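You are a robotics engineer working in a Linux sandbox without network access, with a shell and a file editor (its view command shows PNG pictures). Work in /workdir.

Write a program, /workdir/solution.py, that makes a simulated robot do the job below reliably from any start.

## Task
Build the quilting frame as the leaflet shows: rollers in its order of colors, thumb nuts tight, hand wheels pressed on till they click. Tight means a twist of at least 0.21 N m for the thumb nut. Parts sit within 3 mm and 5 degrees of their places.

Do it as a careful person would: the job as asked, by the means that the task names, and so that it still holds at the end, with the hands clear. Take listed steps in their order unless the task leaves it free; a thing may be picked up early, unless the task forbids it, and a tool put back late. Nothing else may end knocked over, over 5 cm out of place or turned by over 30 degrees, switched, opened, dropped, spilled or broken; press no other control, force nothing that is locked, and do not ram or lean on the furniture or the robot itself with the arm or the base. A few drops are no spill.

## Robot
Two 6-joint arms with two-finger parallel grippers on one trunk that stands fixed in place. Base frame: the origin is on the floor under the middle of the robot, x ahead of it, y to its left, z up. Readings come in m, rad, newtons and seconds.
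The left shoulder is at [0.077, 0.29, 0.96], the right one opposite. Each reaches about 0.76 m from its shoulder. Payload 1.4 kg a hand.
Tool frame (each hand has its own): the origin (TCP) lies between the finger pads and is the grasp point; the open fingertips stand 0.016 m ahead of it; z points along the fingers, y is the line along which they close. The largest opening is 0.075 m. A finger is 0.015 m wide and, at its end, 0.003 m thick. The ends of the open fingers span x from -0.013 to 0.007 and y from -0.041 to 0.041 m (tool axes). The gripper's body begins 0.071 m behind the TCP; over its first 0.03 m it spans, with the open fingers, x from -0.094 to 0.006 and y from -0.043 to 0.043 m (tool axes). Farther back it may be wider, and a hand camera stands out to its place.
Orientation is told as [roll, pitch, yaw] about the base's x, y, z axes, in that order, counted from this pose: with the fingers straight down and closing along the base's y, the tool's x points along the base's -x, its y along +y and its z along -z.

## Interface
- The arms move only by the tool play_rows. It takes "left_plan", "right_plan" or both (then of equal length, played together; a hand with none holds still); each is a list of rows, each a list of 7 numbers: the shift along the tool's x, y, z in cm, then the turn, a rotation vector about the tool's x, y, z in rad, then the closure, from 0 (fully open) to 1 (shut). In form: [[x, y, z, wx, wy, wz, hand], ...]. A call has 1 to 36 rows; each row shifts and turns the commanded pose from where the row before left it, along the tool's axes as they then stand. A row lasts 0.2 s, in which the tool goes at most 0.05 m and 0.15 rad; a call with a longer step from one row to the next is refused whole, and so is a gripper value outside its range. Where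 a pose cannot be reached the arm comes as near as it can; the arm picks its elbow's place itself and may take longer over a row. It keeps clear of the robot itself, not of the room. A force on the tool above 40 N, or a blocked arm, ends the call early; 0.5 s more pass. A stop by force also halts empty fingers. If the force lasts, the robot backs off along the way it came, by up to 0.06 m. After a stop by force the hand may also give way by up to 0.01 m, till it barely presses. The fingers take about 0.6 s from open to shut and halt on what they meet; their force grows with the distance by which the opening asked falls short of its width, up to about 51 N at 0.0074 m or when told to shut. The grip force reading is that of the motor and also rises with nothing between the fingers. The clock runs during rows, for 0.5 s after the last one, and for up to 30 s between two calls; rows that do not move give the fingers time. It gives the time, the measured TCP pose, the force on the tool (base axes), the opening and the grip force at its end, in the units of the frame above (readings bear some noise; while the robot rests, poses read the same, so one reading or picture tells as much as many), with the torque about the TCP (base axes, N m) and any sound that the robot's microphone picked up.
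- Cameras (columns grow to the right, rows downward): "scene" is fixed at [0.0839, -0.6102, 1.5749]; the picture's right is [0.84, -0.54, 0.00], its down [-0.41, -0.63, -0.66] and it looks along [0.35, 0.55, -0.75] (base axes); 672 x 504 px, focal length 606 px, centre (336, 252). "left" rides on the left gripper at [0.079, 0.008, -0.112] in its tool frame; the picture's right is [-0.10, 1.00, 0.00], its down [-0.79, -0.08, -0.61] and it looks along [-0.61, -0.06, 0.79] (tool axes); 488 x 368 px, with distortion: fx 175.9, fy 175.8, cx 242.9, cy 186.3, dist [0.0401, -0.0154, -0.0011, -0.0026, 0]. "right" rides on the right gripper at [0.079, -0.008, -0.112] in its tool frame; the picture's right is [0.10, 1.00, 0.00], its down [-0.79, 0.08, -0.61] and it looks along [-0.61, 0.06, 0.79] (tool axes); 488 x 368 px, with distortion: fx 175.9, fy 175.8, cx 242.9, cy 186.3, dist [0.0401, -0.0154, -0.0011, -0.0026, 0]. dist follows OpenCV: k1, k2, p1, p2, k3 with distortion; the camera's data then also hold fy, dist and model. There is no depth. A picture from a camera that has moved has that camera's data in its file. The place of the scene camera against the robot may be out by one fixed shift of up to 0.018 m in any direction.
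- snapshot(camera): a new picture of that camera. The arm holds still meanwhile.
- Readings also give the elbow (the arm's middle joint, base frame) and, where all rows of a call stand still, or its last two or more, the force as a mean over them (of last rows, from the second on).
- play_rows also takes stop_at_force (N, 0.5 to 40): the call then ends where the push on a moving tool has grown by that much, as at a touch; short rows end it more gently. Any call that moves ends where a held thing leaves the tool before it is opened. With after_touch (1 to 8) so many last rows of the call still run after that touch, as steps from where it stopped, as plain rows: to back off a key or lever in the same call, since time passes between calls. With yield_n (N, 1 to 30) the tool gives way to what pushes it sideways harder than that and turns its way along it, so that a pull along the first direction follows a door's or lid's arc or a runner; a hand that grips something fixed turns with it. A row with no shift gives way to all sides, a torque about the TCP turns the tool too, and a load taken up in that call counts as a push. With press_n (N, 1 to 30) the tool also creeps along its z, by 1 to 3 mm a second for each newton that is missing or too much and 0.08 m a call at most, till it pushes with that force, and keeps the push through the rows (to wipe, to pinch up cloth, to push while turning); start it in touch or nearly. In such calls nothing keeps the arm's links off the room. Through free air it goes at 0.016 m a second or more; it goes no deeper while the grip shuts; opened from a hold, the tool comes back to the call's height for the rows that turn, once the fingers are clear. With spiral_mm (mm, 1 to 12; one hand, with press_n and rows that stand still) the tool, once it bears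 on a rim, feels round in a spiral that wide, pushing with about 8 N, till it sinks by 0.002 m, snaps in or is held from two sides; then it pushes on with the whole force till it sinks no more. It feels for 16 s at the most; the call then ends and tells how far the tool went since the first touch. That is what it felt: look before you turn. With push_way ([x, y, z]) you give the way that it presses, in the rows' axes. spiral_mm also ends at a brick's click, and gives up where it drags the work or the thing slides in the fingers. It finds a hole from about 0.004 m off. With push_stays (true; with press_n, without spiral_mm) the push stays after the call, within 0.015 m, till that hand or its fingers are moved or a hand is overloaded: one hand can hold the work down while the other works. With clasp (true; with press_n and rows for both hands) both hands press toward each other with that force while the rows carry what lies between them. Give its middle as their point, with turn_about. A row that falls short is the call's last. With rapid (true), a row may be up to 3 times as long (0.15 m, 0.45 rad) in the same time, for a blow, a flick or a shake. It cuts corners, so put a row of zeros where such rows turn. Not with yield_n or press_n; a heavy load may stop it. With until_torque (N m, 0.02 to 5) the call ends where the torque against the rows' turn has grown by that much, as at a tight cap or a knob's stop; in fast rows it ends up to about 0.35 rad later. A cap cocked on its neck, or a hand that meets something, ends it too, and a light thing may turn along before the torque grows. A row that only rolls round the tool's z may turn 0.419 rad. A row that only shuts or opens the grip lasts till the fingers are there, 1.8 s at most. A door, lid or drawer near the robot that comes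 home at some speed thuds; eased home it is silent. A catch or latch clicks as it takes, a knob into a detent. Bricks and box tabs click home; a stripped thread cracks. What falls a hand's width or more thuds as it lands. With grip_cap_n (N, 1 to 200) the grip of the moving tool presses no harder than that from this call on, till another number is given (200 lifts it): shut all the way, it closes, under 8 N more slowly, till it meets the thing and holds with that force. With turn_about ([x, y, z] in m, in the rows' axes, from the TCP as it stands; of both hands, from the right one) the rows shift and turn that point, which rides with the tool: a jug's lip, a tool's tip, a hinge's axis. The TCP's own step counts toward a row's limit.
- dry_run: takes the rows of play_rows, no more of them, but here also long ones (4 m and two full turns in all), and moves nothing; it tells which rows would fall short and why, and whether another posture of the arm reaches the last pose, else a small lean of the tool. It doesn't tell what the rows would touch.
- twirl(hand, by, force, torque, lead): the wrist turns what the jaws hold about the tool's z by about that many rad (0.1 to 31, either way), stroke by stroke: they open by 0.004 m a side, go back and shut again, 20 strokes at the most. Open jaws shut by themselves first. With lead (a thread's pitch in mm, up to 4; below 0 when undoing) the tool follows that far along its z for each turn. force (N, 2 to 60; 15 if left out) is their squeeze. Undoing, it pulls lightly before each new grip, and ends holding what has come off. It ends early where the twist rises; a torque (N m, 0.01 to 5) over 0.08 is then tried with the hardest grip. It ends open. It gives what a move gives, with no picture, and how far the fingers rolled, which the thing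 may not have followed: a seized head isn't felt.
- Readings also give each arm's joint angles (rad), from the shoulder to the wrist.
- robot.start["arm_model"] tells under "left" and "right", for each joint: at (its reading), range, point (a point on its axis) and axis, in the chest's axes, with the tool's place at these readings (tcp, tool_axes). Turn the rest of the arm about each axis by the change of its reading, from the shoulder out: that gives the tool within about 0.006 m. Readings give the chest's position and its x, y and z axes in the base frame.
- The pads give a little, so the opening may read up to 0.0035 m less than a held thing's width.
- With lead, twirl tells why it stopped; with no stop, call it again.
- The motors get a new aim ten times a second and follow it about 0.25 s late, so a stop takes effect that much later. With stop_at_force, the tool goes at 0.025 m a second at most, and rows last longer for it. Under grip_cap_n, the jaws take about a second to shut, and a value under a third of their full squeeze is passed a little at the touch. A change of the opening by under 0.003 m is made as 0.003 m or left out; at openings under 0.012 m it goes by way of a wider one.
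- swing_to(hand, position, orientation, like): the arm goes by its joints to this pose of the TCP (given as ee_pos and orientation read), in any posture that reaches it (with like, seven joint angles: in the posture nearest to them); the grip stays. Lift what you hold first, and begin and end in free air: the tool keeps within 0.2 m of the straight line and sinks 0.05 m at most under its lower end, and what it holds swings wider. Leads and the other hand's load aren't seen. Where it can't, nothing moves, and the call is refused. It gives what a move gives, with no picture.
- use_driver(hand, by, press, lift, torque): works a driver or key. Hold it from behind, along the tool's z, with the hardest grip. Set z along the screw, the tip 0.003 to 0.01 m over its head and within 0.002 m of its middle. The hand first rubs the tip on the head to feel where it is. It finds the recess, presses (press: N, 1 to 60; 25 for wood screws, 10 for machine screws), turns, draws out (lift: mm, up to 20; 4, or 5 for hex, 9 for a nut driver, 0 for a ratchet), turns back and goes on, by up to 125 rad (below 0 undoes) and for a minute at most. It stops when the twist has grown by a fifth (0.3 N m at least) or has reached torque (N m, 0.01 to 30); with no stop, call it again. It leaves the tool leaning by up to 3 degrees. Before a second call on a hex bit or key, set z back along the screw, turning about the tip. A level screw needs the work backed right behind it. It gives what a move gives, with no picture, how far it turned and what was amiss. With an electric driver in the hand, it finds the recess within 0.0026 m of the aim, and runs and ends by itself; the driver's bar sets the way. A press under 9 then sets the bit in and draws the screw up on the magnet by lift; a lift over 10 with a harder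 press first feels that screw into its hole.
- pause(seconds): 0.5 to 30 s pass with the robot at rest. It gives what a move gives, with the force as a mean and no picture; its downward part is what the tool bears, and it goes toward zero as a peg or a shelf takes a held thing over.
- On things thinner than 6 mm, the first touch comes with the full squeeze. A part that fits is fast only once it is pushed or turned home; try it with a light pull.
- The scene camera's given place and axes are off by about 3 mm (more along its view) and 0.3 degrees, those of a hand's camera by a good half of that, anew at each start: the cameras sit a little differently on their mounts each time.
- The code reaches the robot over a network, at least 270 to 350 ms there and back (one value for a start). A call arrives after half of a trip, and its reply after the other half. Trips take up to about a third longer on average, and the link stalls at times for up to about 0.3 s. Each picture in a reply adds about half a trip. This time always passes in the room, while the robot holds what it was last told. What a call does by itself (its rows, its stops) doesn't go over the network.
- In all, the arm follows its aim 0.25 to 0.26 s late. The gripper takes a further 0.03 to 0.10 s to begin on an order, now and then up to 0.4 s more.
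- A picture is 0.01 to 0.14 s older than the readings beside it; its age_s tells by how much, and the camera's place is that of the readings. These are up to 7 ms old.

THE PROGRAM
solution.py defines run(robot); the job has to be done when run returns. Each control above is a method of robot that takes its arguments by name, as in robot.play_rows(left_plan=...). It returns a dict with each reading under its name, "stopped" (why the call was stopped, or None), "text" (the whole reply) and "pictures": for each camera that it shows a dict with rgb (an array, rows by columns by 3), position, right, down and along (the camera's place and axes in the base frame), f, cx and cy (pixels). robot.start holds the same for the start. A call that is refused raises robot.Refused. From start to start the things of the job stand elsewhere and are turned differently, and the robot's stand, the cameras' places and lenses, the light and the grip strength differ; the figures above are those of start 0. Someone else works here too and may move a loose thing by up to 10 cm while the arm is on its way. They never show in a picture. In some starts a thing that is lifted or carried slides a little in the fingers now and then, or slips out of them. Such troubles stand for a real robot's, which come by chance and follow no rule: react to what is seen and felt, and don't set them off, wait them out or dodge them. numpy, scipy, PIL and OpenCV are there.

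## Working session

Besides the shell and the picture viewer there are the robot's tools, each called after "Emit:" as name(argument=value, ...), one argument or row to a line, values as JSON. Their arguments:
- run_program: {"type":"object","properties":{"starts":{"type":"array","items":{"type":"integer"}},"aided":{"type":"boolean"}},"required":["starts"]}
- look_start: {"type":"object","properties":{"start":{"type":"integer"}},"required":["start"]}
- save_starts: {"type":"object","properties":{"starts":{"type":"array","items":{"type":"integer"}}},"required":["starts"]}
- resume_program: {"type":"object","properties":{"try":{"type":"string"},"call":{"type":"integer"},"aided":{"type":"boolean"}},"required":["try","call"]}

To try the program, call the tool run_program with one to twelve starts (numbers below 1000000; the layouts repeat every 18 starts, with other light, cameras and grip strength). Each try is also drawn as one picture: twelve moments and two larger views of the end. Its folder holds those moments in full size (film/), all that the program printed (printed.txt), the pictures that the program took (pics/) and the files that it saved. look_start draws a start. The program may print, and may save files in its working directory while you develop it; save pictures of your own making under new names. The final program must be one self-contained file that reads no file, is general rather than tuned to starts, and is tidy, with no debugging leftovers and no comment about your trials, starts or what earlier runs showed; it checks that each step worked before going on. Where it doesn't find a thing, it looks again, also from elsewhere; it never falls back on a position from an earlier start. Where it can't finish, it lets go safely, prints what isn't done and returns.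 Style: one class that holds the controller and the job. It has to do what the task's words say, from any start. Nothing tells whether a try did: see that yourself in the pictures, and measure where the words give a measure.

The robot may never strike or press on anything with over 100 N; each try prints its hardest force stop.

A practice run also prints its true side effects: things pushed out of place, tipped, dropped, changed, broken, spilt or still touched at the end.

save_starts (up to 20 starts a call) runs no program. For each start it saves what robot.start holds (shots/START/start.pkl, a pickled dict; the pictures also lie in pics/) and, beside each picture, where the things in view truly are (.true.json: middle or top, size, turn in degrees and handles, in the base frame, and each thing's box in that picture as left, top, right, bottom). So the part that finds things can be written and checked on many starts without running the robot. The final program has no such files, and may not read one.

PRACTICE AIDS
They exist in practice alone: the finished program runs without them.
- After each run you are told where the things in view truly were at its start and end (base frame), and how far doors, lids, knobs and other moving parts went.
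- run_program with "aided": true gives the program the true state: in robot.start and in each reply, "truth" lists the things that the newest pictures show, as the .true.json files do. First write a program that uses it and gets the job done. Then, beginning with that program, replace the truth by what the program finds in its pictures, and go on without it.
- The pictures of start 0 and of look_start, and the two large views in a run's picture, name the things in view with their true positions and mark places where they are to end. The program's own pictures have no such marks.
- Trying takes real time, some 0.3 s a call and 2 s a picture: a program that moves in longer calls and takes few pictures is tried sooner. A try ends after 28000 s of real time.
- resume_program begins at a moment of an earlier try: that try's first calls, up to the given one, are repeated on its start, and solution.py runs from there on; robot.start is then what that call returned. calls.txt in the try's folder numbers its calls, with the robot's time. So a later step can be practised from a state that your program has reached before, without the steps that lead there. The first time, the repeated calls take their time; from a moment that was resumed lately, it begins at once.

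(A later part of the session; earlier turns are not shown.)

```bash
cd /workdir && cat src/e_belief.py src/f_motion.py
```

```text
# ---------------------------------------------------------------- the builder

SLACK = spread(0.7, 0.15)
RESTING = np.array([1, 1, 0.02, 0.02, 0.02, 1])


class Trouble(Exception):
    """A step did not work out."""


class Builder:
    def __init__(self, robot):
        self.robot = robot
        self.reply = robot.start
        self.rng = np.random.default_rng(0)
        self.cov = np.zeros((0, 0))
        self.nodes, self.things = [], []
        self.table, self.heard = None, ""
        self.scene = self.add_node(make_view(robot.start["pictures"]["scene"]).T, None, spread(11, 0.3))
        self.arms = {name: self.add_arm(name) for name in ARMS}
        self.untaught = [node.T for node in self.nodes], self.cov.copy()

    # ------------------------------------------------------------ what is believed to be where

    def add_node(self, T, parent, sigma, **more):
        """A pose that the filter estimates, given in the frame of its parent."""
        n = len(self.cov)
        self.cov = np.pad(self.cov, (0, 6))
        self.cov[n:, n:] = np.diag(sigma ** 2)
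        self.nodes.append(Bag(T=T, parent=parent, at=slice(n, n + 6), arm=None))
        vars(self.nodes[-1]).update(more)
        return self.nodes[-1]

    def add_arm(self, name):
        """The chain from an arm's foot to its camera; the joints' node holds their offsets in place of a pose."""
        arm = Bag(name=name, foot=shift(*self.reply["chest position"]) @ SHOULDER[name], play=np.zeros(6), held=None)
        reading = self.reading(arm)
        arm.angles = arm.seen_at = posture(arm.foot, reading)
        arm.command, arm.bias, arm.trips, arm.opening, arm.closure = reading, np.zeros(6), 0, STROKE, 0.0
        arm.way_out = None
        arm.mount = inv(reading) @ make_view(self.reply["pictures"][name]).T
        arm.root = self.add_node(arm.foot, None, spread((9, 5, 5), 0.8))
        arm.joints = self.add_node(np.zeros(6), arm.root, np.array([0.7, 1, 0.7, 2.6, 1.5, 1.2]) * DEG, arm=arm)
        arm.tool = self.add_node(np.eye(4), arm.joints, SLACK)
        arm.lens = self.add_node(arm.mount, arm.tool, spread((1.6, 1.3, 2), 0.2))
        return arm

    def add_thing(self, kind, T, sigma):
        self.things.append(self.add_node(T, None, sigma, kind=kind, lost=True, seat=None))
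        return self.things[-1]

    def all_of(self, *kinds):
        return [thing for thing in self.things if thing.kind in kinds]

    def present(self):
        return [thing for thing in self.things if not thing.lost]

    def reading(self, arm):
        R = Rotation.from_euler("xyz", self.reply[arm.name + "_orientation"]).as_matrix()
        return frame(R, self.reply[arm.name + "_ee_pos"]) @ DOWN

    def bend(self, arm, angles):
        """What the joints truly stand at, less what they read."""
        return arm.joints.T + arm.play + droop(arm.foot, angles)

    def chain(self, node):
        """A node's pose in the world, and the twist that each entry of the filter's state gives it."""
        if node is None:
            return np.eye(4), np.zeros((6, len(self.cov)))
        above, effect = self.chain(node.parent)
        if node.arm:
            *joints, T = links(above, node.arm.angles + self.bend(node.arm, node.arm.angles))
            axes = np.array([F[:3, k] for F, k in zip(joints, JOINT_AXES)])
            effect[:, node.at] = np.c_[np.cross([F[:3, 3] for F in joints], axes), axes].T
        else:
            T, R = above @ node.T, above[:3, :3]
            effect[:, node.at] = np.block([[R, np.cross(T[:3, 3], R.T).T], [0 * R, R]])
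        return T, effect

    def pose(self, node):
        if node is None:
            return np.eye(4)
        if node.arm:
            return links(self.pose(node.parent), node.arm.angles + self.bend(node.arm, node.arm.angles))[-1]
        return self.pose(node.parent) @ node.T

    def loosen(self, node, sigma, axes=np.eye(3)):
        """Adds doubt to a pose, along axes that are given in its parent's frame."""
        root = np.kron(np.eye(2), axes) * sigma
        self.cov[node.at, node.at] += root @ root.T

    def attach(self, node, parent, sigma, T=None):
        """Hands a thing to a new parent, where it is or at the world pose T, and forgets how well that was known."""
        node.T = inv(self.pose(parent)) @ (self.pose(node) if T is None else T)
        node.parent = parent
        self.cov[node.at] = self.cov[:, node.at] = 0
        self.loosen(node, sigma)

    def correct(self, before, change):
        for node, T in zip(self.nodes, before):
            node.T = T + change[node.at] if node.arm else nudge(T, change[node.at])

    def forget_slack(self, arm):
        """The arm's local error fades as it moves away from where the last picture measured it."""
        kept = np.exp(-norm(arm.angles - arm.seen_at) / 0.5)
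        arm.tool.T = nudge(np.eye(4), kept * gap(arm.tool.T, np.eye(4)))
        self.cov[arm.tool.at] *= kept
        self.cov[:, arm.tool.at] *= kept
        self.loosen(arm.tool, SLACK * np.sqrt(1.3 - kept ** 2))
        arm.seen_at = arm.angles

    def robot_bodies(self, camera):
        bodies = []
        for arm in self.arms.values():
            T = self.pose(arm.tool)
            bodies += [(T, PALM)] + [(T @ shift(0, side * arm.opening / 2, 0), FINGERS[side]) for side in FINGERS]
            if camera is not arm.lens:
                joints = links(arm.root.T, arm.angles + arm.joints.T)
                bodies += [(T, LENS)] + [(joints[i], solids) for i, solids in LIMBS.items()]
        return bodies

    def edges_in(self, view, camera, things):
        view.T = self.pose(camera)
        others = [thing for thing in self.things if not thing.lost and not any(thing is t for t in things)]
        bodies = [(self.pose(thing), SHAPES[thing.kind]) for thing in things + others]
        return visible_edges(view, bodies + self.robot_bodies(camera) + [(np.eye(4), [self.table.solid])], len(things))

    def linearize(self, view, camera, things, edges):
        """Places the edges; returns the twist against the camera that the state gives each thing."""
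        view.T, moved = self.chain(camera)
        poses, effects = zip(*map(self.chain, things))
        place_edges(view, edges, np.array(poses))
        return np.vstack([effect - moved for effect in effects])

    def fit(self, view, camera, things, least):
        """Lays the things' outlines on the picture and, if they match well enough, takes the result in."""
        before, change = [node.T for node in self.nodes], np.zeros(len(self.cov))
        edges = self.edges_in(view, camera, things)
        for thing in things:
            thing.shown = thing.match = thing.ends = 0
        for scale in (1, 0.3, 0, 0, 0):
            if edges.weight.sum() < 4:
                self.correct(before, 0 * change)
                return False
            effect = self.linearize(view, camera, things, edges)
            lever = np.zeros((len(edges.owner), len(things), 6))
            lever[np.arange(len(lever)), edges.owner] = edges.lever
            lever = lever.reshape(len(lever), -1)
            link = self.cov @ effect.T
            prior = effect @ link
            if scale:
                sizes, modes = np.linalg.eig(prior @ (lever.T * edges.weight) @ lever / edges.weight.sum())
                order = [i for i in np.argsort(-sizes.real)[:7] if sizes[i].real * scale ** 2 > 0.25]
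                if not order or sizes[order[0]].real * scale ** 2 < 0.8:
                    continue
                pull = (lever.T * edges.weight) @ lever @ modes[:, order].real
                moves = scale * link @ pull / np.sqrt(np.sum(pull * (prior @ pull), 0))
                change = change + moves @ search(view, edges, lever @ effect @ moves, self.rng)
                self.correct(before, change)
                edges = self.edges_in(view, camera, things)
                continue
            offset, trust = locate(view, edges, 2)
            aim, rest = offset + lever @ effect @ change, offset
            for width in (1, 0.5, 0.4):
                weight = edges.weight * trust / (1 + (rest / width) ** 2) ** 2 / 0.6 ** 2
                info = (lever.T * weight) @ lever
                gain = link @ np.linalg.inv(np.eye(len(info)) + info @ prior)
                change = gain @ (lever.T * weight) @ aim
                rest = aim - lever @ effect @ change
            self.correct(before, change)
        good = edges.weight * np.minimum(2 * trust, 1) / (1 + (rest / 0.8) ** 4)
        for i, thing in enumerate(things):
            thing.shown = edges.weight[edges.owner == i].sum()
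            thing.match = good[edges.owner == i].sum() / max(thing.shown, 1e-9)
            ends = (edges.owner == i) & (np.abs(edges.local[:, 0]) > 0.107)
            thing.ends = np.sum(good[ends] - 0.5 * edges.weight[ends])
        getattr(view, 'edges', []).append((edges, rest))  # DEV
        if good.sum() < least * edges.weight.sum():
            self.correct(before, 0 * change)
            return False
        self.cov = self.cov - gain @ info @ link.T
        self.cov = (self.cov + self.cov.T) / 2
        return True

    def doubt(self, thing):
        """How far off, roughly, the ends of a thing may be against its parent."""
        return np.sqrt(np.diag(self.cov)[thing.at] @ np.repeat([1, SIZES[thing.kind] ** 2], 3))

    def absorb(self, view, camera, least=0.35):
        """Fits the well-known things together, which settles the camera, and then each doubtful one."""
        view.edges = []  # DEV
        things = sorted((thing for thing in self.things if not thing.lost), key=lambda thing: -SIZES[thing.kind])
        sure = [thing for thing in things if self.doubt(thing) < 3 * MM]
        for thing in sure:
            self.loosen(thing, spread(0.06, 0.02) * RESTING)
        doubtful = [thing for thing in things if not any(thing is t for t in sure)]
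        view.settled = bool(sure) and self.fit(view, camera, sure, least)
        for thing in doubtful:
            view.settled |= self.fit(view, camera, [thing], 0.45)
        view.T = self.pose(camera)


    # ------------------------------------------------------------ moving the arms

    def set_angles(self, arm, reading):
        angles = posture(arm.foot, reading)
        arm.play = np.clip(arm.play - (angles - arm.angles), -BACKLASH, BACKLASH)
        arm.angles = angles

    def note(self, reply):
        """Takes in the readings of a reply; after a stop or a pose out of reach, the command is near the reading."""
        self.reply, self.heard = reply, self.heard + str(reply.get("heard", ""))
        for arm in self.arms.values():
            reading = self.reading(arm)
            self.set_angles(arm, reading)
            arm.opening = reply[arm.name + "_opening"]
            if reply["stopped"] or any(key.startswith(arm.name + " hand out of reach") for key in reply):
                arm.command, arm.trips = reading, 0

    def angles_for(self, arm, T):
        """What the joints must read for the tool to truly stand at these poses."""
        true = posture(arm.root.T, T @ inv(arm.tool.T))
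        return true - self.bend(arm, true)

    def play(self, courses, pace=0.04, still=0, **options):
        """Runs arms together through equally many postures; a course is (arm, postures) or has closures too."""
        ways = [[arm.command, *links(arm.foot, np.asarray(postures))[-1]] for arm, postures, *_ in courses]
        limits = (pace, (0.42 if options.get("rapid") else 0.14) * min(1, pace / 0.02))
        sizes = [[norm(gap(B, A).reshape(2, 3)) / limits for A, B in zip(way, way[1:])] for way in ways]
        counts = np.ceil(np.max(sizes, (0, 2))).clip(1).astype(int)
        plans = {}
        for (arm, postures, *closures), way in zip(courses, ways):
            closures = closures[0] if closures else [arm.closure] * len(postures)
            poses = np.concatenate([[way[0]]] + [between(A, B, n) for A, B, n in zip(way, way[1:], counts)])
            steps = inv(poses[:-1]) @ poses[1:]
            turns = Rotation.from_matrix(steps[:, :3, :3]).as_rotvec()
            rows = np.c_[100 * steps[:, :3, 3], turns, np.repeat(closures, counts)].tolist()
            arm.command, arm.closure = way[-1], float(closures[-1])
            plans[arm.name + "_plan"] = rows + [[0.0] * 6 + [arm.closure]] * still
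        for first in range(0, counts.sum() + still, 36):
            self.note(self.robot.play_rows(**{key: rows[first:first + 36] for key, rows in plans.items()}, **options))
            if self.reply["stopped"]:
                return False
        return True

    def steer(self, arm, T, pace=0.002, **options):
        """One slow step to the pose, commanded ahead by what the joints' friction holds back.

        The sticky wrist joints are left alone where they are nearly right; the others make up for them.
        """
        start, point = arm.angles, self.reading(arm)[:3, 3]
        need = self.angles_for(arm, T) - start
        moves = np.array([levers(arm.foot, start, point, way) for way in np.eye(3)])
        idle = need[3:] * (np.abs(need[3:]) < 0.006)
        need += np.r_[np.linalg.solve(moves[:, :3], moves[:, 3:] @ idle), -idle]
        share = np.clip(np.abs(need) / 0.004, 0, 1)
        lead = np.clip(posture(arm.foot, arm.command) - start - arm.bias, -FRICTION, FRICTION)
        lead += share * (np.sign(need) * FRICTION - lead)
        done = self.play([(arm, [start + need + lead + arm.bias])], pace=pace, still=2, **options)
        arm.bias = np.clip(arm.bias + 0.1 * done * share * (start + need - arm.angles), -0.02, 0.02)
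        return done

    def straight(self, moves, pace):
        """The courses that take each arm's tool along a straight line to its pose."""
        count = int(max(norm(gap(T, self.pose(arm.tool))[:3]) for arm, T in moves) / pace) + 1
        return [(arm, self.angles_for(arm, between(self.pose(arm.tool), T, count)).clip(JOINT_LOW, JOINT_HIGH) + arm.bias)
                for arm, T in moves]

    def glide(self, arm, T, pace=0.02, still=0):
        if not self.play(self.straight([(arm, T)], pace), 1.2 * pace, still):
            raise Trouble(f"the {arm.name} hand was stopped: {self.reply['stopped']}")

    def strain(self, arm, point, force, torque=0):
        """How far the joints must be commanded ahead for the hand to exert a force at a point, and a torque."""
        return levers(arm.root.T, arm.angles + self.bend(arm, arm.angles), point, force, torque) / STIFFNESS

    def relax(self, arms):
        """Takes the strain off the arms: they are told to be where they are."""
        self.play([(arm, [arm.angles]) for arm in arms], pace=0.012, still=1)

    def set_jaws(self, openings, **options):
        """Opens or shuts each hand to its width and waits for the fingers."""
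        self.play([(arm, [posture(arm.foot, arm.command)], [np.clip(1 - width / STROKE, 0, 1)])
                   for arm, width in openings], still=2, **options)

    def obstacles(self, without=(), arms=()):
        skipped = [*without, *(arm.held for arm in self.arms.values())]
        bodies = [(self.pose(t), SHAPES[t.kind]) for t in self.present() if not any(t is s for s in skipped)]
        bodies.append((self.table.T, self.table.fence))
        for arm in arms:
            joints = links(arm.root.T, arm.angles + arm.joints.T)
            bodies += [(joints[-1], PALM + LENS)] + [(joints[i], solids) for i, solids in LIMBS.items()]
        return bodies

    def other(self, arm):
        return self.arms[ARMS[arm.name == ARMS[0]]]

    def load(self, arm):
        """The surface of what the arm holds, in the tool's frame."""
        if arm.held is None:
            return np.zeros((0, 4))
        points = apply(arm.lens.T @ arm.held.T, SKINS[arm.held.kind])
        return np.c_[points, np.full(len(points), 0.008)]

    def route(self, arm, T, opening):
        """Postures from here to the pose: the plain swing of the joints, lifted and drawn in as far as needed."""
        start, end = arm.angles + self.bend(arm, arm.angles), posture(arm.root.T, T @ inv(arm.tool.T))
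        plain = links(arm.root.T, np.linspace(start, end, 12))[-1]
        length = norm(np.diff(plain[:, :3, 3], axis=0)).sum() + 0.2 * np.abs(end - start).max()
        count = int(length / 0.03) + 2
        plain = links(arm.root.T, np.linspace(start, end, count))[-1]
        inward = unit((arm.root.T[:3, 3] - plain[:, :3, 3]) * (1, 1, 0))
        ease = np.sin(np.linspace(0, np.pi, count))[:, None] ** 0.7
        bodies, load, best = self.obstacles(arms=[self.other(arm)]), self.load(arm), (-9, None)
        for level, drawn in ((0, 0), (0.15, 0), (0.19, 0), (0.19, 0.05), (0.23, 0.05), (0.23, 0.12), (0.28, 0.16)):
            middle = plain.copy()
            middle[:, 2, 3] = np.maximum(middle[:, 2, 3], TABLE + level)
            middle[:, :3, 3] += drawn * ease * inward
            rise, sink = (int(abs(middle[i, 2, 3] - plain[i, 2, 3]) / 0.03) + 1 for i in (0, -1))
            way = np.concatenate([[plain[0]], between(plain[0], middle[0], rise), middle[1:],
                                  between(middle[-1], plain[-1], sink)])
            way = posture(arm.root.T, way).clip(JOINT_LOW + 0.02, JOINT_HIGH - 0.02)
            way = way[np.r_[True, norm(np.diff(way, axis=0)) > 1e-4]]
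            fine = np.concatenate([way, (way[1:] + way[:-1]) / 2])
            free = room(arm.root.T, fine, opening, bodies, load, extra=0.008)
            merit = min(1, free.min() / np.clip(0.95 * min(free[0], free[len(way) - 1]), 0.05, 1))
            best = max(best, (merit - 0.3 * level - 0.3 * drawn, way), key=lambda option: option[0])
            if merit == 1:
                break
        if best[0] < 0.3:
            raise Trouble(f"the {arm.name} arm finds no free way")
        return best[1] - self.bend(arm, best[1])

    def run_free(self, courses, pace):
        """Runs courses through free air; where the arms then come to rest tells what they are commanded to."""
        rests = []
        for arm, postures, *_ in courses:
            rests.append(arm.angles)
            for angles in postures:
                rests[-1] = np.clip(rests[-1], angles - FRICTION, angles + FRICTION)
        if not self.play(courses, pace, still=3):
            raise Trouble(f"an arm was stopped on its way: {self.reply['stopped']}")
        for (arm, *_), rest in zip(courses, rests):
            arm.trips, arm.bias, arm.way_out = arm.trips + 1, np.zeros(6), None
            drift = gap(self.reading(arm), links(arm.foot, rest)[-1])
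            arm.command = nudge(arm.command, drift * (1 if norm(drift[:3]) > 0.008 else max(1 / arm.trips, 0.2)))

    def travel(self, arm, T, opening=None):
        """Goes through free space to the pose, the fingers meanwhile taking the opening."""
        closure = arm.closure if opening is None else np.clip(1 - opening / STROKE, 0, 1)
        way = self.route(arm, T, max(arm.opening, opening or 0))
        self.run_free([(arm, way, [arm.closure] * (len(way) // 2) + [closure] * (len(way) - len(way) // 2))], 0.045)

    def withdraw(self, arms):
        """Draws the hands straight back out of the work, the way they came."""
        moves = [(arm, shift(*arm.way_out) @ self.pose(arm.tool)) for arm in arms if arm.way_out is not None]
        for _ in range(2):
            if any(norm(gap(T, self.pose(arm.tool))[:3]) > 0.009 for arm, T in moves):
                self.run_free(self.straight(moves, 0.015), 0.018)

    def park(self, arm):
        """Takes the hand out of the way, in front of its shoulder."""
        x, y, _ = apply(inv(self.table.T), arm.foot[:3, 3])
        T = self.table.T @ pointing((x + 0.22, y, 0.24), 0, 15 * DEG)
        if norm(gap(T, self.pose(arm.tool))[:3]) > 0.03:
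            self.travel(arm, T)

    def snap(self, arm=None):
        """A picture from an arm's camera or the fixed one, with the robot's state when it was taken."""
        name = arm.name if arm else "scene"
        view = make_view(self.robot.snapshot(camera=name)["pictures"][name])
        if arm:
            self.set_angles(arm, view.T @ inv(arm.mount))
        view.arm, view.camera = arm, arm.lens if arm else self.scene
        view.state = [(a.angles, a.play, a.opening) for a in self.arms.values()]
        view.T, view.shares = self.pose(view.camera), None
        return view

    @contextmanager
    def as_in(self, view):
        """For a while, the arms count as standing where they stood when the picture was taken."""
        def swap(states):
            before = [(arm.angles, arm.play, arm.opening) for arm in self.arms.values()]
            for arm, state in zip(self.arms.values(), states):
                arm.angles, arm.play, arm.opening = state
            return before

        now = swap(view.state)
        try:
            yield
        finally:
            swap(now)

    def study(self, view, least=0.35):
        with self.as_in(view):
            if view.arm:
                self.forget_slack(view.arm)
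            self.absorb(view, view.camera, least)
        return view

    def look(self, arm=None):
        return self.study(self.snap(arm))
```

```bash
cd /workdir && cat src/g_finding.py src/h_handling.py
```

```text
    # ------------------------------------------------------------ finding things

    def prepare(self, view, things=True):
        """Notes for each pixel the height of the nearest known body, and which paint it shows."""
        with self.as_in(view):
            view.T = self.pose(view.camera)
            known = [(self.pose(t), SHAPES[t.kind]) for t in self.things if things and not t.lost]
            bodies = known + self.robot_bodies(view.camera)
        grid = np.stack(np.meshgrid(*(np.arange(1.5, n, 4) for n in view.size)), -1)
        ways = rays(view, grid.reshape(-1, 2))
        depth, body, _, _ = cast(view.T[:3, 3], ways, bodies)
        height = np.where(body >= len(known), 9, np.where(body < 0, 0, view.T[2, 3] + depth * ways[:, 2]))
        height = height.reshape(grid.shape[:2]).astype(np.float32)
        view.cover = cv2.dilate(cv2.resize(height, view.size.tolist(), interpolation=cv2.INTER_NEAREST), np.ones((3, 3)))
        if view.shares is None:
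            view.shares = paint_shares(view)

    def find_table(self, views):
        """The table's frame lies on its top, square to the edge that faces the robot, and over the robot's middle."""
        xs, ys = np.arange(-0.1, 1, 0.004), np.arange(-1, 1, 0.004)
        for view in views:
            self.prepare(view)
        share, _ = plan_view(views, PAINT["table"], [shift(0, 0, TABLE)], xs, ys)
        rows, columns = np.nonzero(cv2.morphologyEx(np.uint8(share > 0.5), cv2.MORPH_OPEN, np.ones((5, 5))))
        if len(rows) < 1500:
            raise Trouble("the table is not in view")
        edges = []
        for angle in np.arange(-75, 75, 0.5) * DEG:
            ahead, aside = turn(Z, -angle)[:2, :2] @ (xs[rows], ys[columns])
            near = np.percentile(ahead, 0.3)
            edges.append(((near > 0.15) * len(np.unique(np.rint(aside[ahead < near + 0.008] / 0.01))), angle, near))
        longest = max(edges)[0]
        angle, near = np.median([edge[1:] for edge in edges if edge[0] >= 0.95 * longest], 0)
        T = turn(Z, angle) @ shift(0, 0, TABLE)
        self.table = Bag(T=T, near=near, solid=box((near, near + 0.5), both(1), (-0.03, 0), "table", T),
                         fence=[box((-0.4, near), (0.44, 1), (-0.5, 0.32), "unknown")])

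    def view_of(self, point, yaw=None, distance=0.3):
        """A picture of a place from above, by the free hand that gets there best; without a yaw, from any side."""
        yaw = self.rng.uniform(-1, 1) if yaw is None else yaw
        offers = []
        for arm in self.arms.values():
            swing = np.arctan2(*(point - arm.foot[:3, 3])[1::-1])
            options = list(itertools.product(np.arange(-60, 61, 15) * DEG, np.arange(0, 50, 10) * DEG))
            poses = np.array([pointing(point, swing + a, tilt) @ shift(0.28 * distance - 0.079, 0, 0.112 - 0.96 * distance)
                              for a, tilt in options])
            angles = posture(arm.root.T, poses)
            free = room(arm.root.T, angles, STROKE, self.obstacles(), self.load(arm), extra=0.02)
            merit = np.minimum(np.minimum(comfort(angles), free), 1) - 0.2 * (arm.held is not None)
            offers += [(m - 0.3 * tilt - 0.2 * abs(a - yaw) - 0.3 * norm(point - arm.foot[:3, 3]), arm, T)
                       for m, (a, tilt), T in zip(merit, options, poses) if m > 0.5]
        if not offers:
            return self.snap()
        _, arm, T = max(offers, key=lambda offer: offer[0])
        self.park(self.other(arm))
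        self.travel(arm, T, None if arm.held else STROKE)
        return self.snap(arm)

    def sweep(self, yaws):
        """Pictures all along the table."""
        views = [self.view_of(apply(self.table.T, (self.table.near + 0.19, y, 0)), yaw)
                 for y, yaw in zip(np.linspace(-0.38, 0.42, len(yaws)), yaws)]
        return views + [self.snap()]

    def propose(self, kind, rest, views, count, area):
        """The likeliest poses of a thing that rests this way, by where its paints show in the plan view."""
        cell = 0.002 if SIZES[kind] < 0.05 else 0.003
        xs, ys = np.arange(self.table.near - 0.04, self.table.near + 0.5, cell), np.arange(-0.56, 0.66, cell)
        marks = []
        for solid in MARKS[kind]:
            corners = apply(rest, solid.corners)
            low, high = corners[:, 2].min(), corners[:, 2].max()
            planes = [self.table.T @ shift(0, 0, low + part * (high - low)) for part in (0.3, 0.8)]
            share, seen = plan_view(views, solid.paint, planes, xs, ys)
            marks.append((corners, np.where(seen > 0, share, 0.15).astype(np.float32)))
        round_ = SIZES[kind] < 0.05 and abs(rest[2, 2]) > 0.9
        span = (-9, 10) if kind == "leaflet" else (0, 1 if round_ else 360 if len(marks) > 1 or abs(rest[2, 2]) < 0.9 else 180)
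        yaws = np.arange(*span, 3 if SIZES[kind] > 0.05 else 20) * DEG
        best, best_yaw = np.full((2, len(xs), len(ys)), -1.0)
        for yaw in yaws:
            merit = np.mean([cv2.filter2D(share, -1, stencil(apply(turn(Z, yaw), corners), cell))
                             for corners, share in marks], 0)
            best_yaw[merit > best], best = yaw, np.maximum(best, merit)
        grid, poses = np.stack(np.meshgrid(xs, ys, indexing="ij"), -1), []
        if area:
            within = inv(area[0]) @ self.table.T
            best[np.any(np.abs(grid @ within[:2, :2].T + within[:2, 3]) > area[1], -1)] = -1
        while len(poses) < count and best.max() > (0.35 * poses[0][0] if poses else 0.05):
            at = np.unravel_index(best.argmax(), best.shape)
            poses.append((best[at], self.table.T @ shift(*grid[at], 0) @ turn(Z, best_yaw[at]) @ rest))
            along, across = np.moveaxis((grid - grid[at]) @ turn(Z, best_yaw[at])[:2, :2], -1, 0)
            best[(np.abs(along) < 0.012 + 0.7 * SIZES[kind]) & (np.abs(across) < 0.02)] = -1
        return poses

    def richest(self, views, things):
        """The pictures, those first that show most of the things."""
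        def shown(view):
            with self.as_in(view):
                return self.edges_in(view, view.camera, things).weight.sum()
        return sorted(views, key=shown, reverse=True)

    def try_place(self, thing, T, views):
        """Fits the thing near a pose in the pictures that show it best; gives the match, and changes nothing."""
        before, cov = [node.T for node in self.nodes], self.cov.copy()
        self.attach(thing, None, ROUGH[thing.kind] * RESTING, T)
        trial = Bag(good=0, shown=0, ends=0)
        for view in self.richest(views, [thing])[:3]:
            with self.as_in(view):
                self.fit(view, view.camera, [thing], 0.35)
            trial.good += thing.match * thing.shown
            trial.shown += thing.shown
            trial.ends += thing.ends
        trial.T, trial.match, self.cov = thing.T, trial.good / (trial.shown + 8), cov
        self.correct(before, np.zeros(len(cov)))
        return trial

    def find(self, things, views, rests, area=None):
        """Looks for lost things of one kind in the pictures; a roller lies the way round that its ends fit better."""
        kind = things[0].kind
        for view in views:
            self.prepare(view)
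        offers = []
        for rest in rests:
            for merit, T in self.propose(kind, rest, views, len(things) + 1, area):
                twins = [T, T @ turn(Z, np.pi)] if kind in COLORS else [T]
                trials = sorted((self.try_place(things[0], twin, views) for twin in twins), key=lambda trial: -trial.ends)
                trials[0].merit = trials[0].match + 0.5 * merit
                trials[0].margin = trials[0].ends - trials[-1].ends  # DEV
                offers.append(trials[0])
        self.offers = offers = sorted(offers, key=lambda offer: -offer.merit)  # DEV
        for thing in things:
            offers = [offer for offer in offers if offer.match > 0.38 and offer.merit > 0.58]
            if offers:
                T = max(offers, key=lambda offer: offer.merit).T
                self.attach(thing, None, 0.4 * ROUGH[kind] * RESTING, T)
                thing.lost = False
                offers = [o for o in offers if norm(apply(inv(T), o.T[:3, 3]) / (SIZES[kind], 0.015, 1)) > 1]

    def find_cradle(self, cradle, views):
        """The cradle lies under the rollers."""
        rollers = [thing for thing in self.things if thing.kind in COLORS and not thing.lost]
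        trials = [self.try_place(cradle, roller.T @ shift(0, y, -CRADLE_AXIS), views)
                  for roller in rollers[:1] for y in SLOTS]
        best = max(trials, key=lambda trial: trial.match, default=None)
        if best and best.match > 0.35:
            self.attach(cradle, None, spread(1.5, 1) * RESTING, best.T)
            cradle.lost = False

    def calibrate(self, views):
        """Learns the errors of arms and cameras afresh from the things found so far."""
        poses, cov = self.untaught
        self.correct(poses, np.zeros(len(cov)))
        self.cov = np.zeros_like(self.cov)
        self.cov[:len(cov), :len(cov)] = cov
        for k in (X, Y):
            together = [node.at.start + k for node in [self.scene] + [arm.root for arm in self.arms.values()]]
            self.cov[np.ix_(together, together)] += 0.008 ** 2
        found = [thing for thing in self.things if not thing.lost]
        for thing in found:
            self.loosen(thing, spread(1.5, 0.5) * RESTING)
        for view in self.richest(views, found):
            self.study(view, least=0.55)

    # ------------------------------------------------------------ choosing grasps

    def judge(self, arm, tools, rise, opening=0, bodies=None):
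        """The merit, up to 1, of tool poses that are reached from the rise; a level push should spare the wrist."""
        angles, above = (self.angles_for(arm, poses) for poses in (tools, shift(*rise) @ tools))
        merit = np.minimum(np.minimum(comfort(angles), comfort(above)), 1)
        good = merit > 0.15
        if bodies and good.any():
            merit[good] = np.minimum(merit[good], room(arm.root.T, posture(arm.root.T, tools[good]), opening, bodies) / 0.7)
        strain = levers(arm.root.T, angles, tools[..., :3, 3], unit(np.array(rise)) * (1, 1, 0))[..., 3:]
        return merit - 0.02 * (angles[..., 4] ** 2 + angles[..., 5] ** 2) - 4 * np.abs(strain).max(-1)

    def rate(self, arm, kind, T, rise=HOVER * UP, spare=GRASP_GAP, bodies=None):
        """The merit of each grasp on each twin of a thing at this pose."""
        grasp = GRASPS[kind]
        return self.judge(arm, T @ TWINS[kind] @ grasp.poses[:, None], rise, grasp.width + 2 * spare,
                          bodies and bodies + [(T, SHAPES[kind])])

    def plan_carry(self, kind, start, goal, rise, bodies, arms, free=False):
        """The arm and grasp that best take a thing from one pose to another, where there may be nothing in the way."""
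        plans = []
        for arm in arms:
            taking = self.rate(arm, kind, start, bodies=bodies)
            if taking.max() > 0.15:
                giving = self.rate(arm, kind, goal, rise, RELEASE_GAP, None if free else bodies)
                merit = np.minimum(taking.max(1), giving.max(1))
                i = np.argmax(merit - GRASPS[kind].cost + 0.2 * (taking.max(1) + giving.max(1)))
                plans.append(Bag(arm=arm, merit=merit[i], grasp=GRASPS[kind].poses[i],
                                 start=TWINS[kind][taking[i].argmax()], goal=TWINS[kind][giving[i].argmax()]))
        return max(plans, key=lambda plan: plan.merit, default=Bag(merit=-1))

    def free_places(self, thing):
        """Poses in which the thing could rest on the table, clear of all else."""
        kind, bodies = thing.kind, self.obstacles([thing])
        yaws = (0,) if SIZES[kind] < 0.05 else np.arange(0, 360 if kind in COLORS else 180, 45) * DEG
        lifted = [(shift(0, 0, 0.03) @ T, solids) for T, solids in bodies]
        for x, y, yaw, rest in itertools.product(self.table.near + np.array([0.045, 0.09, 0.14, 0.2]),
                                                 np.arange(-0.36, 0.37, 0.06), yaws, LIES[kind][:1]):
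            T = self.table.T @ shift(x, y, 0) @ turn(Z, yaw) @ rest
            points = apply(T, SKINS[kind][::3])
            on_table = apply(inv(self.table.T), points)[:, 0].min() > self.table.near + 0.015
            if on_table and clearance(points + 0.03 * UP, lifted).min() > 0.022:
                yield T

    def plan_stopover(self, thing, goal, rise):
        """The place on the table from which a thing gets on best, with a new grasp or the other hand."""
        kind, bodies = thing.kind, self.obstacles([thing])
        places = list(self.free_places(thing))

        def merits(T, *more):
            return np.concatenate([self.rate(arm, kind, T, *more, bodies=bodies).max(1) - 0.5 * GRASPS[kind].cost
                                   for arm in self.arms.values()])

        table = np.array([merits(T) for T in places] + [merits(goal, rise, RELEASE_GAP)])
        value = np.minimum(table, table[-1]).max(1)[:-1]
        value = np.maximum(value, np.minimum(np.minimum(table[:-1, None], table[:-1]).max(2), value).max(1) - 0.15)
        first = np.minimum(table[:-1], merits(self.pose(thing))).max(1)
        gaps = np.array(places)[:, :3, 3] - self.pose(thing)[:3, 3]
        best = np.argmax(np.minimum(first, value) + 0.1 * (first + value) - 0.3 * norm(gaps))
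        return places[best], min(first[best], value[best])

    # ------------------------------------------------------------ taking and setting down

    def step(self, arm, T):
        if not self.steer(arm, T):
            raise Trouble(f"the {arm.name} hand was stopped: {self.reply['stopped']}")

    def sight(self, arm, thing):
        """Makes sure that the thing still lies where the hand is about to take it."""
        before = self.pose(thing)
        self.loosen(thing, spread(2.5, 1.5) * RESTING * (thing.seat is None))
        self.look(arm)
        if thing.shown > 5 and thing.match < 0.3 and thing.seat is None:
            thing.lost = True
            raise Trouble(f"the {thing.kind} is no longer in its place")
        if norm(gap(self.pose(thing), before)[:3]) > 0.008:
            raise Trouble(f"the {thing.kind} has moved")

    def reach_for(self, thing, plan):
        """Brings the open fingers round the thing as planned."""
        arm = plan.arm

        def target(height):
            return shift(0, 0, height) @ self.pose(thing) @ plan.start @ plan.grasp

        self.travel(arm, target(HOVER), GRASPS[thing.kind].width + 2 * GRASP_GAP)
        self.sight(arm, thing)
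        top = apply(self.pose(thing), SKINS[thing.kind])[:, 2].max()
        above = top + 0.004 - apply(target(0), FINGER_SKINS[1][:, :3])[:, 2].min()
        arm.way_out = HOVER * UP
        self.glide(arm, target(above + 0.008))
        self.step(arm, target(above))
        self.sight(arm, thing)
        for height in (0.5 * above, 0):
            self.step(arm, target(height))
        if gap(self.pose(arm.tool), target(0))[Z] > 0.006:
            raise Trouble(f"the fingers do not get down beside the {thing.kind}")

    def grips(self, arm, thing):
        return abs(arm.opening - GRASPS[thing.kind].width + 0.0015) < 0.003

    def take(self, thing, plan):
        """Grips the thing as planned and lifts it."""
        arm = plan.arm
        self.park(self.other(arm))
        self.reach_for(thing, plan)
        self.set_jaws([(arm, 0)])
        if not self.grips(arm, thing):
            self.loosen(thing, ROUGH[thing.kind] * RESTING)
            raise Trouble(f"the fingers shut to {arm.opening:.4f} m on the {thing.kind}")
        held = inv(self.pose(arm.tool)) @ self.pose(thing) @ plan.start
        self.attach(thing, arm.lens, spread(0.8, 1), self.pose(arm.tool) @ self.centred(held, thing.kind))
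        arm.held, thing.seat = thing, None
        self.withdraw([arm])
        self.look_at_held(arm)

    @staticmethod
    def centred(held, kind):
        """A thing's pose in the tool's frame once the fingers have squared it between them."""
        axis = held[:3, Z] if kind in ("washer", "nut", "wheel") else held[:3, X]
        held = nudge(held, np.r_[0, -held[1, 3], 0, np.cross(axis, unit(axis * (1, 0, 1)))])
        if kind in ("cheek", "rail"):
            held = nudge(held, np.r_[0, 0, 0, np.cross(held[:3, Z], unit(held[:3, Z] * (1, 0, 1)))])
        return held

    def look_at_held(self, arm, slide=1):
        """Looks through the hand's camera, allowing that what it holds has slid along the pads."""
        thing, pads = arm.held, arm.lens.T[:3, :3].T
        if not self.grips(arm, thing):
            raise Trouble(f"the {thing.kind} has slipped from the fingers")
        self.loosen(thing, slide * spread((1, 0.1, 1), (0.1, 1.5, 0.1)), pads)
        view = self.look(arm)
        if thing.shown > 8 and thing.match < 0.35:
            self.loosen(thing, spread((5, 0.3, 5), (0.5, 10, 0.5)), pads)
            self.study(view)
        return view

    def tool_for(self, arm, T):
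        """The tool's pose that brings what it holds to T."""
        return T @ inv(arm.lens.T @ arm.held.T)

    def release(self, arm, parent=None, T=None):
        thing = arm.held
        self.attach(thing, parent, spread(1.5, 1.5) * RESTING, T)
        arm.held = None
        self.set_jaws([(arm, GRASPS[thing.kind].width + 2 * RELEASE_GAP)])

    def set_down(self, arm, T):
        """Lays what the hand holds on the table in this pose."""
        thing = arm.held
        self.travel(arm, shift(0, 0, 0.03) @ self.tool_for(arm, T))
        self.look_at_held(arm)
        arm.way_out = HOVER * UP
        for height in (0.012, 0.004, -0.001):
            self.step(arm, shift(0, 0, height) @ self.tool_for(arm, T))
        self.release(arm, None, shift(*gap(self.pose(thing), T)[:2], 0) @ T)
        self.withdraw([arm])
        self.sight(arm, thing)
```

```bash
cd /workdir && cat src/i_job.py src/j_fit.py
```

```text
    # ------------------------------------------------------------ the survey

    def search_for(self, kind, views):
        """Looks in the pictures for the lost things of a kind where they lie at first."""
        lost = [thing for thing in self.all_of(kind) if thing.lost]
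        holder, extent = HOLDERS.get(kind, (None, None))
        holders = [thing for thing in self.all_of(holder) if not thing.lost]
        if kind == "cradle" and lost:
            self.find_cradle(lost[0], views)
        elif lost and (holders or kind != "washer"):
            self.find(lost, views, RESTS[kind][:1], (holders[0].T, extent) if holders else None)

    def survey(self):
        """Finds the table and all that is on it, and learns the robot's errors on the way."""
        for group in INVENTORY:
            for kind, count in group.items():
                for _ in range(count):
                    self.add_thing(kind, np.eye(4), SLACK)
        self.base, = self.all_of("base")
        views = [self.snap()]
        self.find_table(views)
        self.table.fence.append(box((self.table.near + 0.32, 1), (-0.4, 0.3), (0, 0.3), "unknown"))
        views += self.sweep(np.array([-20, 15, -20, 20, -15, 10]) * DEG)
        for group in INVENTORY:
            for kind in group:
                self.search_for(kind, views)
            self.calibrate(views)
        self.home = self.pose(self.base)
        leaflet, = self.all_of("leaflet")
        if not leaflet.lost:
            self.table.fence[-1] = box((0, 0.1), both(LEAFLET_WIDTH / 2 + 0.01), (0, LEAFLET_LENGTH + 0.01), "unknown",
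                                       inv(self.table.T) @ leaflet.T @ shift(-0.004, 0, 0) @ turn(Y, LEAFLET_LEAN))
        leaflet.lost = True
        self.views = views  # DEV

    # ------------------------------------------------------------ drawing the frame into reach

    def loose(self, kind):
        return [thing for thing in self.all_of(kind) if not thing.lost and thing.seat is None]

    def frame_parts(self):
        return [thing for thing in self.things if thing is self.base or thing.parent is self.base]

    def stands(self):
        """The poses to which the frame can slide without touching anything or leaving the table."""
        now = self.pose(self.base)
        rim = skin(SHAPES["base"][:1], 0.012)
        rim = rim[np.any(np.abs(rim[:, :2]) > (0.11, 0.122), 1)] + (0, 0, 0.01)
        bodies = [(shift(0, 0, 0.01) @ T, solids) for T, solids in self.obstacles(self.frame_parts())]
        least = min(0.012, clearance(apply(now, rim), bodies).min() - MM)
        middle = apply(inv(self.table.T), self.home[:3, 3])
        for x, y, yaw in itertools.product(np.arange(-0.09, 0.01, 0.015), (0, -0.02, -0.04), (0, -9, -18, -24)):
            T = self.table.T @ shift(*(middle + (x, y, 0))) @ turn(Z, yaw * DEG)
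            points = apply(between(now, T, 5), rim)
            inside = apply(inv(self.table.T), points[-1])[:, 0].min() > self.table.near
            if inside and clearance(points.reshape(-1, 3), bodies).min() > least:
                yield T

    def best_stand(self, fittings):
        """Where the frame should stand for the arms to reach all these fittings with ease; None if it may stay."""
        takings = {}
        for kind, arm in itertools.product({fitting.kind for fitting in fittings}, self.arms.values()):
            merits = [self.rate(arm, kind, self.pose(t), bodies=self.obstacles([t])).max(1) for t in self.loose(kind)]
            takings[kind, arm.name] = np.maximum(np.mean(np.clip(merits or [1], 0, 1), 0), 0.4 * (kind == "wheel"))

        def ease(T):
            merits = []
            for f in fittings:
                givings = {name: self.rate(arm, f.kind, T @ f.goal, T[:3, :3] @ f.rise) for name, arm in self.arms.items()}
                merits.append(max(np.max(np.minimum(takings[f.kind, name], giving.max(1)) - 0.5 * GRASPS[f.kind].cost)
                                  for name, giving in givings.items()))
                if f.kind == "nut":
                    merits[-1] = min(merits[-1], max((giving > 0.3).sum(1).max() for giving in givings.values()) / 16)
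            return (min(merits) + np.mean(merits)) / 2

        now = self.pose(self.base)
        options = [(ease(T) - 0.1 - norm(gap(T, now) * (1, 1, 1, 0, 0, 0.2)), T) for T in self.stands()]
        self.options = options + [(ease(now), now)]  # DEV
        return max([(ease(now), None)] + options, key=lambda option: option[0])[1]

    def slide_frame(self, goal):
        """Takes the frame by its sides and slides it to the goal; the soft arms are led on by what they lag."""
        now, plans = self.pose(self.base), []
        if goal is None or norm(gap(goal, now) * (1, 1, 1, 0, 0, 0.15)) < 0.015:
            return
        for arm, side in zip(self.arms.values(), (1, -1)):
            part = max((t for t in self.all_of("cheek", "rail") if t.seat is not None and side * t.T[1, 3] > 0),
                       key=lambda t: t.T[2, 3])
            plan = self.plan_carry(part.kind, now @ part.T, goal @ part.T, HOVER * UP, self.obstacles([part]), [arm], True)
            if plan.merit < 0.2:
                return
            plans.append((part, plan))
        arms = [plan.arm for _, plan in plans]
        for part, plan in plans:
            self.reach_for(part, plan)
        self.set_jaws([(arm, 0) for arm in arms])
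        start = now = self.pose(self.base)
        holds = [inv(now) @ self.pose(arm.tool) for arm in arms]
        aim = goal
        for _ in range(2):
            way = between(start, aim, int(norm(gap(aim, start) * (1, 1, 1, 0, 0, 0.15)) / 0.008) + 1)
            if not self.play([(arm, self.angles_for(arm, way @ hold)) for arm, hold in zip(arms, holds)], 0.012, 2):
                break
            lag = np.mean([gap(goal, self.pose(arm.tool) @ inv(hold)) for arm, hold in zip(arms, holds)], 0)
            start, aim = aim, nudge(aim, 0.8 * lag * (1, 1, 0, 0, 0, 1))
        self.relax(arms)
        moved = np.mean([gap(self.pose(arm.tool) @ inv(hold), now) for arm, hold in zip(arms, holds)], 0)
        self.attach(self.base, None, spread(3, 1.5) * RESTING, nudge(now, moved * (1, 1, 0, 0, 0, 1)))
        self.set_jaws([(arm, 0.02 + 2 * GRASP_GAP) for arm in arms])
        self.withdraw(arms)
        for arm in arms:
            self.look(arm)

    # ------------------------------------------------------------ fitting parts

    def fetch(self, fitting):
        """Takes the handiest part for the fitting, by way of the table if no grasp serves both there and here."""
        for _ in range(3):
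            base, things = self.pose(self.base), self.loose(fitting.kind)
            goal, rise = base @ fitting.goal, base[:3, :3] @ fitting.rise
            if not things:
                raise Trouble(f"no {fitting.kind} is to be found")
            plans = [self.plan_carry(t.kind, self.pose(t), goal, rise, self.obstacles([t]), self.arms.values())
                     for t in things]
            plan, thing = max(zip(plans, things), key=lambda pair: pair[0].merit)
            if plan.merit < 0.3:
                place, merit = self.plan_stopover(thing, goal, rise)
                if merit > max(plan.merit, 0.15):
                    plan = self.plan_carry(thing.kind, self.pose(thing), place, HOVER * UP, self.obstacles([thing]),
                                           self.arms.values())
                    self.take(thing, plan)
                    self.set_down(plan.arm, place @ plan.goal)
                    continue
            if plan.merit > 0.15:
                self.take(thing, plan)
                return plan
        raise Trouble(f"the {fitting.kind} lies where no hand can take it")

    def out_of_seat(self, thing, fitting, twin, pose):
        """How far the farther end of a part stands back from this pose on its way in."""
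        ends = np.outer((-1, 1), (SIZES[thing.kind] * 0.8 * (SIZES[thing.kind] > 0.05), 0, 0))
        actual = inv(self.pose(self.base)) @ self.pose(thing)
        return np.max((apply(actual, ends) - apply(pose @ twin, ends)) @ fitting.way)

    def check_frame(self, view):
        """Makes sure that the picture shows the frame where it is believed to be."""
        for sigma in (spread(8, 3), None):
            parts = [part for part in self.frame_parts() if not part.lost]
            if sum((part.match - 0.3) * part.shown for part in parts) > -6:
                return
            if sigma is not None:
                self.loosen(self.base, sigma * RESTING)
                self.study(view)
        self.base.lost = True
        raise Trouble("the frame is no longer in its place")

    def insert(self, arm, fitting, twin):
        """Leads the held part along its steps; where it catches, draws it back and aims a little differently."""
        thing, miss = arm.held, np.eye(4)

        def target(pose):
            return self.tool_for(arm, self.pose(self.base) @ miss @ pose @ twin)

        self.travel(arm, target(fitting.approach[0]))
        for _ in range(5):
            self.check_frame(self.look_at_held(arm, 1.5))
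            arm.way_out = self.pose(self.base)[:3, :3] @ fitting.way * (fitting.entry + 0.035)
            for pose in fitting.approach[1:]:
                self.step(arm, target(pose))
            self.look_at_held(arm, 0.3)
            for i, pose in enumerate(fitting.steps):
                self.step(arm, target(pose))
                if i in (4, len(fitting.steps) - 1):
                    self.look_at_held(arm, 0.5)
                if self.out_of_seat(thing, fitting, twin, pose) > 0.0055:
                    break
            else:
                return
            print(f"The {thing.kind} catches on its way in.")
            self.glide(arm, target(fitting.approach[0]), pace=0.008, still=2)
            miss = shift(*np.cross(fitting.way, self.rng.normal(0, 1.2 * MM, 3)))
        raise Trouble(f"the {thing.kind} does not go in")

    def put(self, fitting):
        """Fetches a part, puts it in its place and checks that it sits there."""
        plan = self.fetch(fitting)
        arm, thing = plan.arm, plan.arm.held
        if fitting.kind == "wheel":
            self.press_wheel(arm, fitting, plan.goal)
        else:
            self.insert(arm, fitting, plan.goal)
        rest = fitting.goal if fitting.kind == "nut" else fitting.seat
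        self.release(arm, self.base, self.pose(self.base) @ rest @ plan.goal)
        thing.seat, thing.left, fitting.thing = fitting.seat, THREAD, thing
        arm.way_out = 0.05 * unit(arm.way_out)
        self.withdraw([arm])
        self.loosen(thing, spread(1.5, 1.5))
        self.look(arm)
        self.seated = self.out_of_seat(thing, fitting, plan.goal, rest), thing.match, thing.shown  # DEV
        self.attach(thing, self.base, spread(0.6, 0.3) * RESTING, self.pose(self.base) @ rest @ plan.goal)

    # ------------------------------------------------------------ thumb nuts

    def plan_strokes(self, nut):
        """The arm and grasp that turn the nut farthest in one stroke, and the angles at which that begins and ends."""
        plans = []
        for arm in self.arms.values():
            merits = self.rate(arm, "nut", self.pose(self.base) @ nut.seat, 0.02 * UP, 0.005, self.obstacles([nut]))
            for merit, grasp, cost in zip(merits, GRASPS["nut"].poses, GRASPS["nut"].cost):
                length, first = longest_run(merit > 0.35)
                plans.append(Bag(arm=arm, grasp=grasp, merit=min(length, 20) * (1 - 1.2 * cost), end=first * 10 * DEG,
                                 begin=(first + length - 1) * 10 * DEG))
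        plan = max(plans, key=lambda plan: plan.merit)
        if plan.begin - plan.end < 25 * DEG:
            raise Trouble("no hand has room to turn a nut")
        plan.start = turn(Z, plan.begin - heading(nut.T))
        return plan

    def twist(self, arm, nut):
        """Twists the gripped nut for a moment; gives the torque that it withstood."""
        point = self.pose(nut)[:3, 3]
        self.play([(arm, [arm.angles + self.strain(arm, point, np.zeros(3), -3 * TIGHT * UP)])], pace=0.005, still=3)
        force, torque = (self.reply[f"{arm.name}_{name}"] for name in ("ft_force", "wrist_torque"))
        withstood = (torque + np.cross(self.pose(arm.tool)[:3, 3] - point, force))[Z]
        self.relax([arm])
        return withstood

    def tighten(self, nut):
        """Runs the nut down its thread stroke by stroke, till it withstands well over the twist that is asked."""
        plan = self.plan_strokes(nut)
        arm, stalls = plan.arm, 0

        def sweep(first, last, sunk, **options):
            angles = np.linspace(first, last, int(abs(last - first) / 0.13) + 2)[1:]
            tools = self.pose(self.base) @ shift(*nut.T[:3, 3] - sunk * UP) @ turn(Z, angles) @ plan.grasp
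            return self.play([(arm, self.angles_for(arm, tools))], still=1, **options)

        self.park(self.other(arm))
        self.reach_for(nut, plan)
        while nut.left > -2.5 * PITCH:
            self.set_jaws([(arm, 0)])
            if not self.grips(arm, nut):
                raise Trouble(f"the fingers shut to {arm.opening:.4f} m on a nut")
            stroke = (plan.begin - plan.end) / (2 * np.pi) * PITCH
            free = sweep(plan.begin, plan.end, MM, pace=0.04 if nut.left > stroke + 0.4 * PITCH else 0.01, until_torque=0.3)
            yaw = heading(inv(self.pose(self.base)) @ self.pose(arm.tool) @ inv(plan.grasp))
            turned = (plan.begin - yaw + 0.5) % (2 * np.pi) - 0.5
            nut.left -= turned / (2 * np.pi) * PITCH
            nut.T[2, 3] = nut.seat[2, 3] + max(nut.left, 0)
            tight = not free and self.twist(arm, nut) > 2 * TIGHT
            stalls = stalls + 1 if tight and turned < 0.3 else 0
            self.set_jaws([(arm, GRASPS["nut"].width + 2 * RELEASE_GAP)])
            if tight and (nut.left < 0.3 * PITCH or stalls > 1):
                self.withdraw([arm])
                return
            sweep(plan.begin - turned, plan.begin, 0)
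            self.loosen(self.base, spread(0.7, 0.3) * RESTING)
            self.check_frame(self.look(arm))
        raise Trouble("a nut turns without getting tight")

    # ------------------------------------------------------------ hand wheels

    def back_frame(self, arm, x):
        """Sets the shut fingers against the left side of the frame, across from a wheel; gives where they touch."""
        face = shift(x, STUD_Y + 0.01, CHEEK_TOP + RAIL_HEIGHT / 2) @ turn(X, -90 * DEG)
        poses = (face @ TWINS["wheel"] @ BACKING.poses[:, None]).reshape(-1, 4, 4)
        base = self.pose(self.base)
        merit = self.judge(arm, base @ shift(0, 0.008, 0) @ poses, base[:3, :3] @ RIGHT * -0.03, 0, self.obstacles())
        if merit.max() < 0.15:
            return None
        pose = poses[merit.argmax()]
        self.travel(arm, base @ shift(0, 0.03, 0) @ pose, 0)
        arm.way_out = base[:3, :3] @ RIGHT * -0.03
        for out in (0.012, 0.003):
            self.check_frame(self.look(arm))
            self.step(arm, self.pose(self.base) @ shift(0, out, 0) @ pose)
        return pose

    def press_wheel(self, arm, fitting, twin):
        """Presses the held wheel on, harder and harder, while the other hand pushes back as hard."""
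        helper, wheel = self.other(arm), arm.held
        backing = self.back_frame(helper, fitting.seat[0, 3])
        self.insert(arm, fitting, twin)
        self.heard = ""
        for force in (6, 12, 17, 22, 26, 30, 33, 36):
            base = self.pose(self.base)
            push = -force * base[:3, :3] @ fitting.way
            goal = self.tool_for(arm, base @ fitting.seat @ twin)
            courses = [(arm, [self.angles_for(arm, goal) + self.strain(arm, self.pose(wheel)[:3, 3], push)])]
            if backing is not None:
                tip = apply(self.pose(helper.tool), (0, 0, FINGERTIP))
                courses.append((helper, [self.angles_for(helper, base @ backing) + self.strain(helper, tip, -push)]))
            going = self.play(courses, pace=0.003, still=2)
            self.say("press", force, "out %.1f" % (1e3 * self.out_of_seat(wheel, fitting, twin, fitting.seat)), self.reply["right_ft_force"], self.reply["left_ft_force"], (gap(self.pose(arm.tool), goal) * U).round(1), backing is not None and (gap(self.pose(helper.tool), base @ backing) * U).round(1))  # DEV
            clicked = "snap" in self.heard or "click" in self.heard
            if clicked or not going or norm(gap(self.pose(arm.tool), goal)[:3]) > 0.015:
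                break
        self.relax([arm, helper])
        self.loosen(self.base, spread(2, 0.7) * RESTING)
        self.withdraw([helper])
        self.look_at_held(arm)
        if not clicked:
            raise Trouble("the wheel does not click")

    # ------------------------------------------------------------ the whole job

    def lose(self, arm):
        """Takes note that what the hand held has fallen."""
        self.attach(arm.held, None, SLACK)
        arm.held.lost, arm.held = True, None

    def free_hands(self):
        """Gets both hands out of the work and empty; what they still hold goes back on the table."""
        for arm in self.arms.values():
            if arm.held and not self.grips(arm, arm.held):
                self.lose(arm)
            if not arm.held and arm.closure == 1 and arm.opening > 0.005:
                self.relax([arm])
                self.set_jaws([(arm, arm.opening + 2 * RELEASE_GAP)])
            self.withdraw([arm])
        for arm in self.arms.values():
            if arm.held:
                self.park(self.other(arm))
                self.put_aside(arm)

    def put_aside(self, arm):
        thing, bodies = arm.held, self.obstacles()
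        poses = np.concatenate([T @ TWINS[thing.kind] for T in self.free_places(thing)])
        merit = self.judge(arm, self.tool_for(arm, poses), HOVER * UP, arm.opening + 2 * RELEASE_GAP, bodies)
        self.set_down(arm, poses[np.argmax(merit - 0.3 * norm(poses[:, :3, 3] - self.pose(thing)[:3, 3]))])

    def find_again(self, thing):
        """Looks for a lost thing, first round the place where it was last and then all over the table."""
        views = []
        for wide in (False, True, True):
            if wide:
                fresh = self.sweep(self.rng.uniform(-0.5, 0.5, 6))
            else:
                point = np.r_[self.pose(thing)[:2, 3], TABLE]
                fresh = [self.view_of(point, yaw) for yaw in (-0.5, 0.5)]
                for arm in self.arms.values():
                    self.park(arm)
                fresh.append(self.snap())
            views += [self.study(view) for view in fresh]
            self.find([thing], views, RESTS[thing.kind])
            if not thing.lost:
                return

    def recover(self):
        self.free_hands()
        for thing in self.things:
            if thing.lost and thing.kind in PARTS:
                self.find_again(thing)

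    def persist(self, action, *arguments, tries=7):
        """Does a step; after a mishap it puts things in order and tries again."""
        for attempt in range(tries):
            try:
                if attempt:
                    self.recover()
                return action(*arguments)
            except Trouble as trouble:
                print(f"Mishap: {trouble}.")
                if attempt == tries - 1:
                    raise

    def arrange(self, stage):
        self.slide_frame(self.best_stand(stage))

    def install(self, fitting):
        if fitting.thing is None or fitting.thing.seat is None:
            self.put(fitting)
        if fitting.kind == "nut":
            self.tighten(fitting.thing)
        fitting.done = True
```

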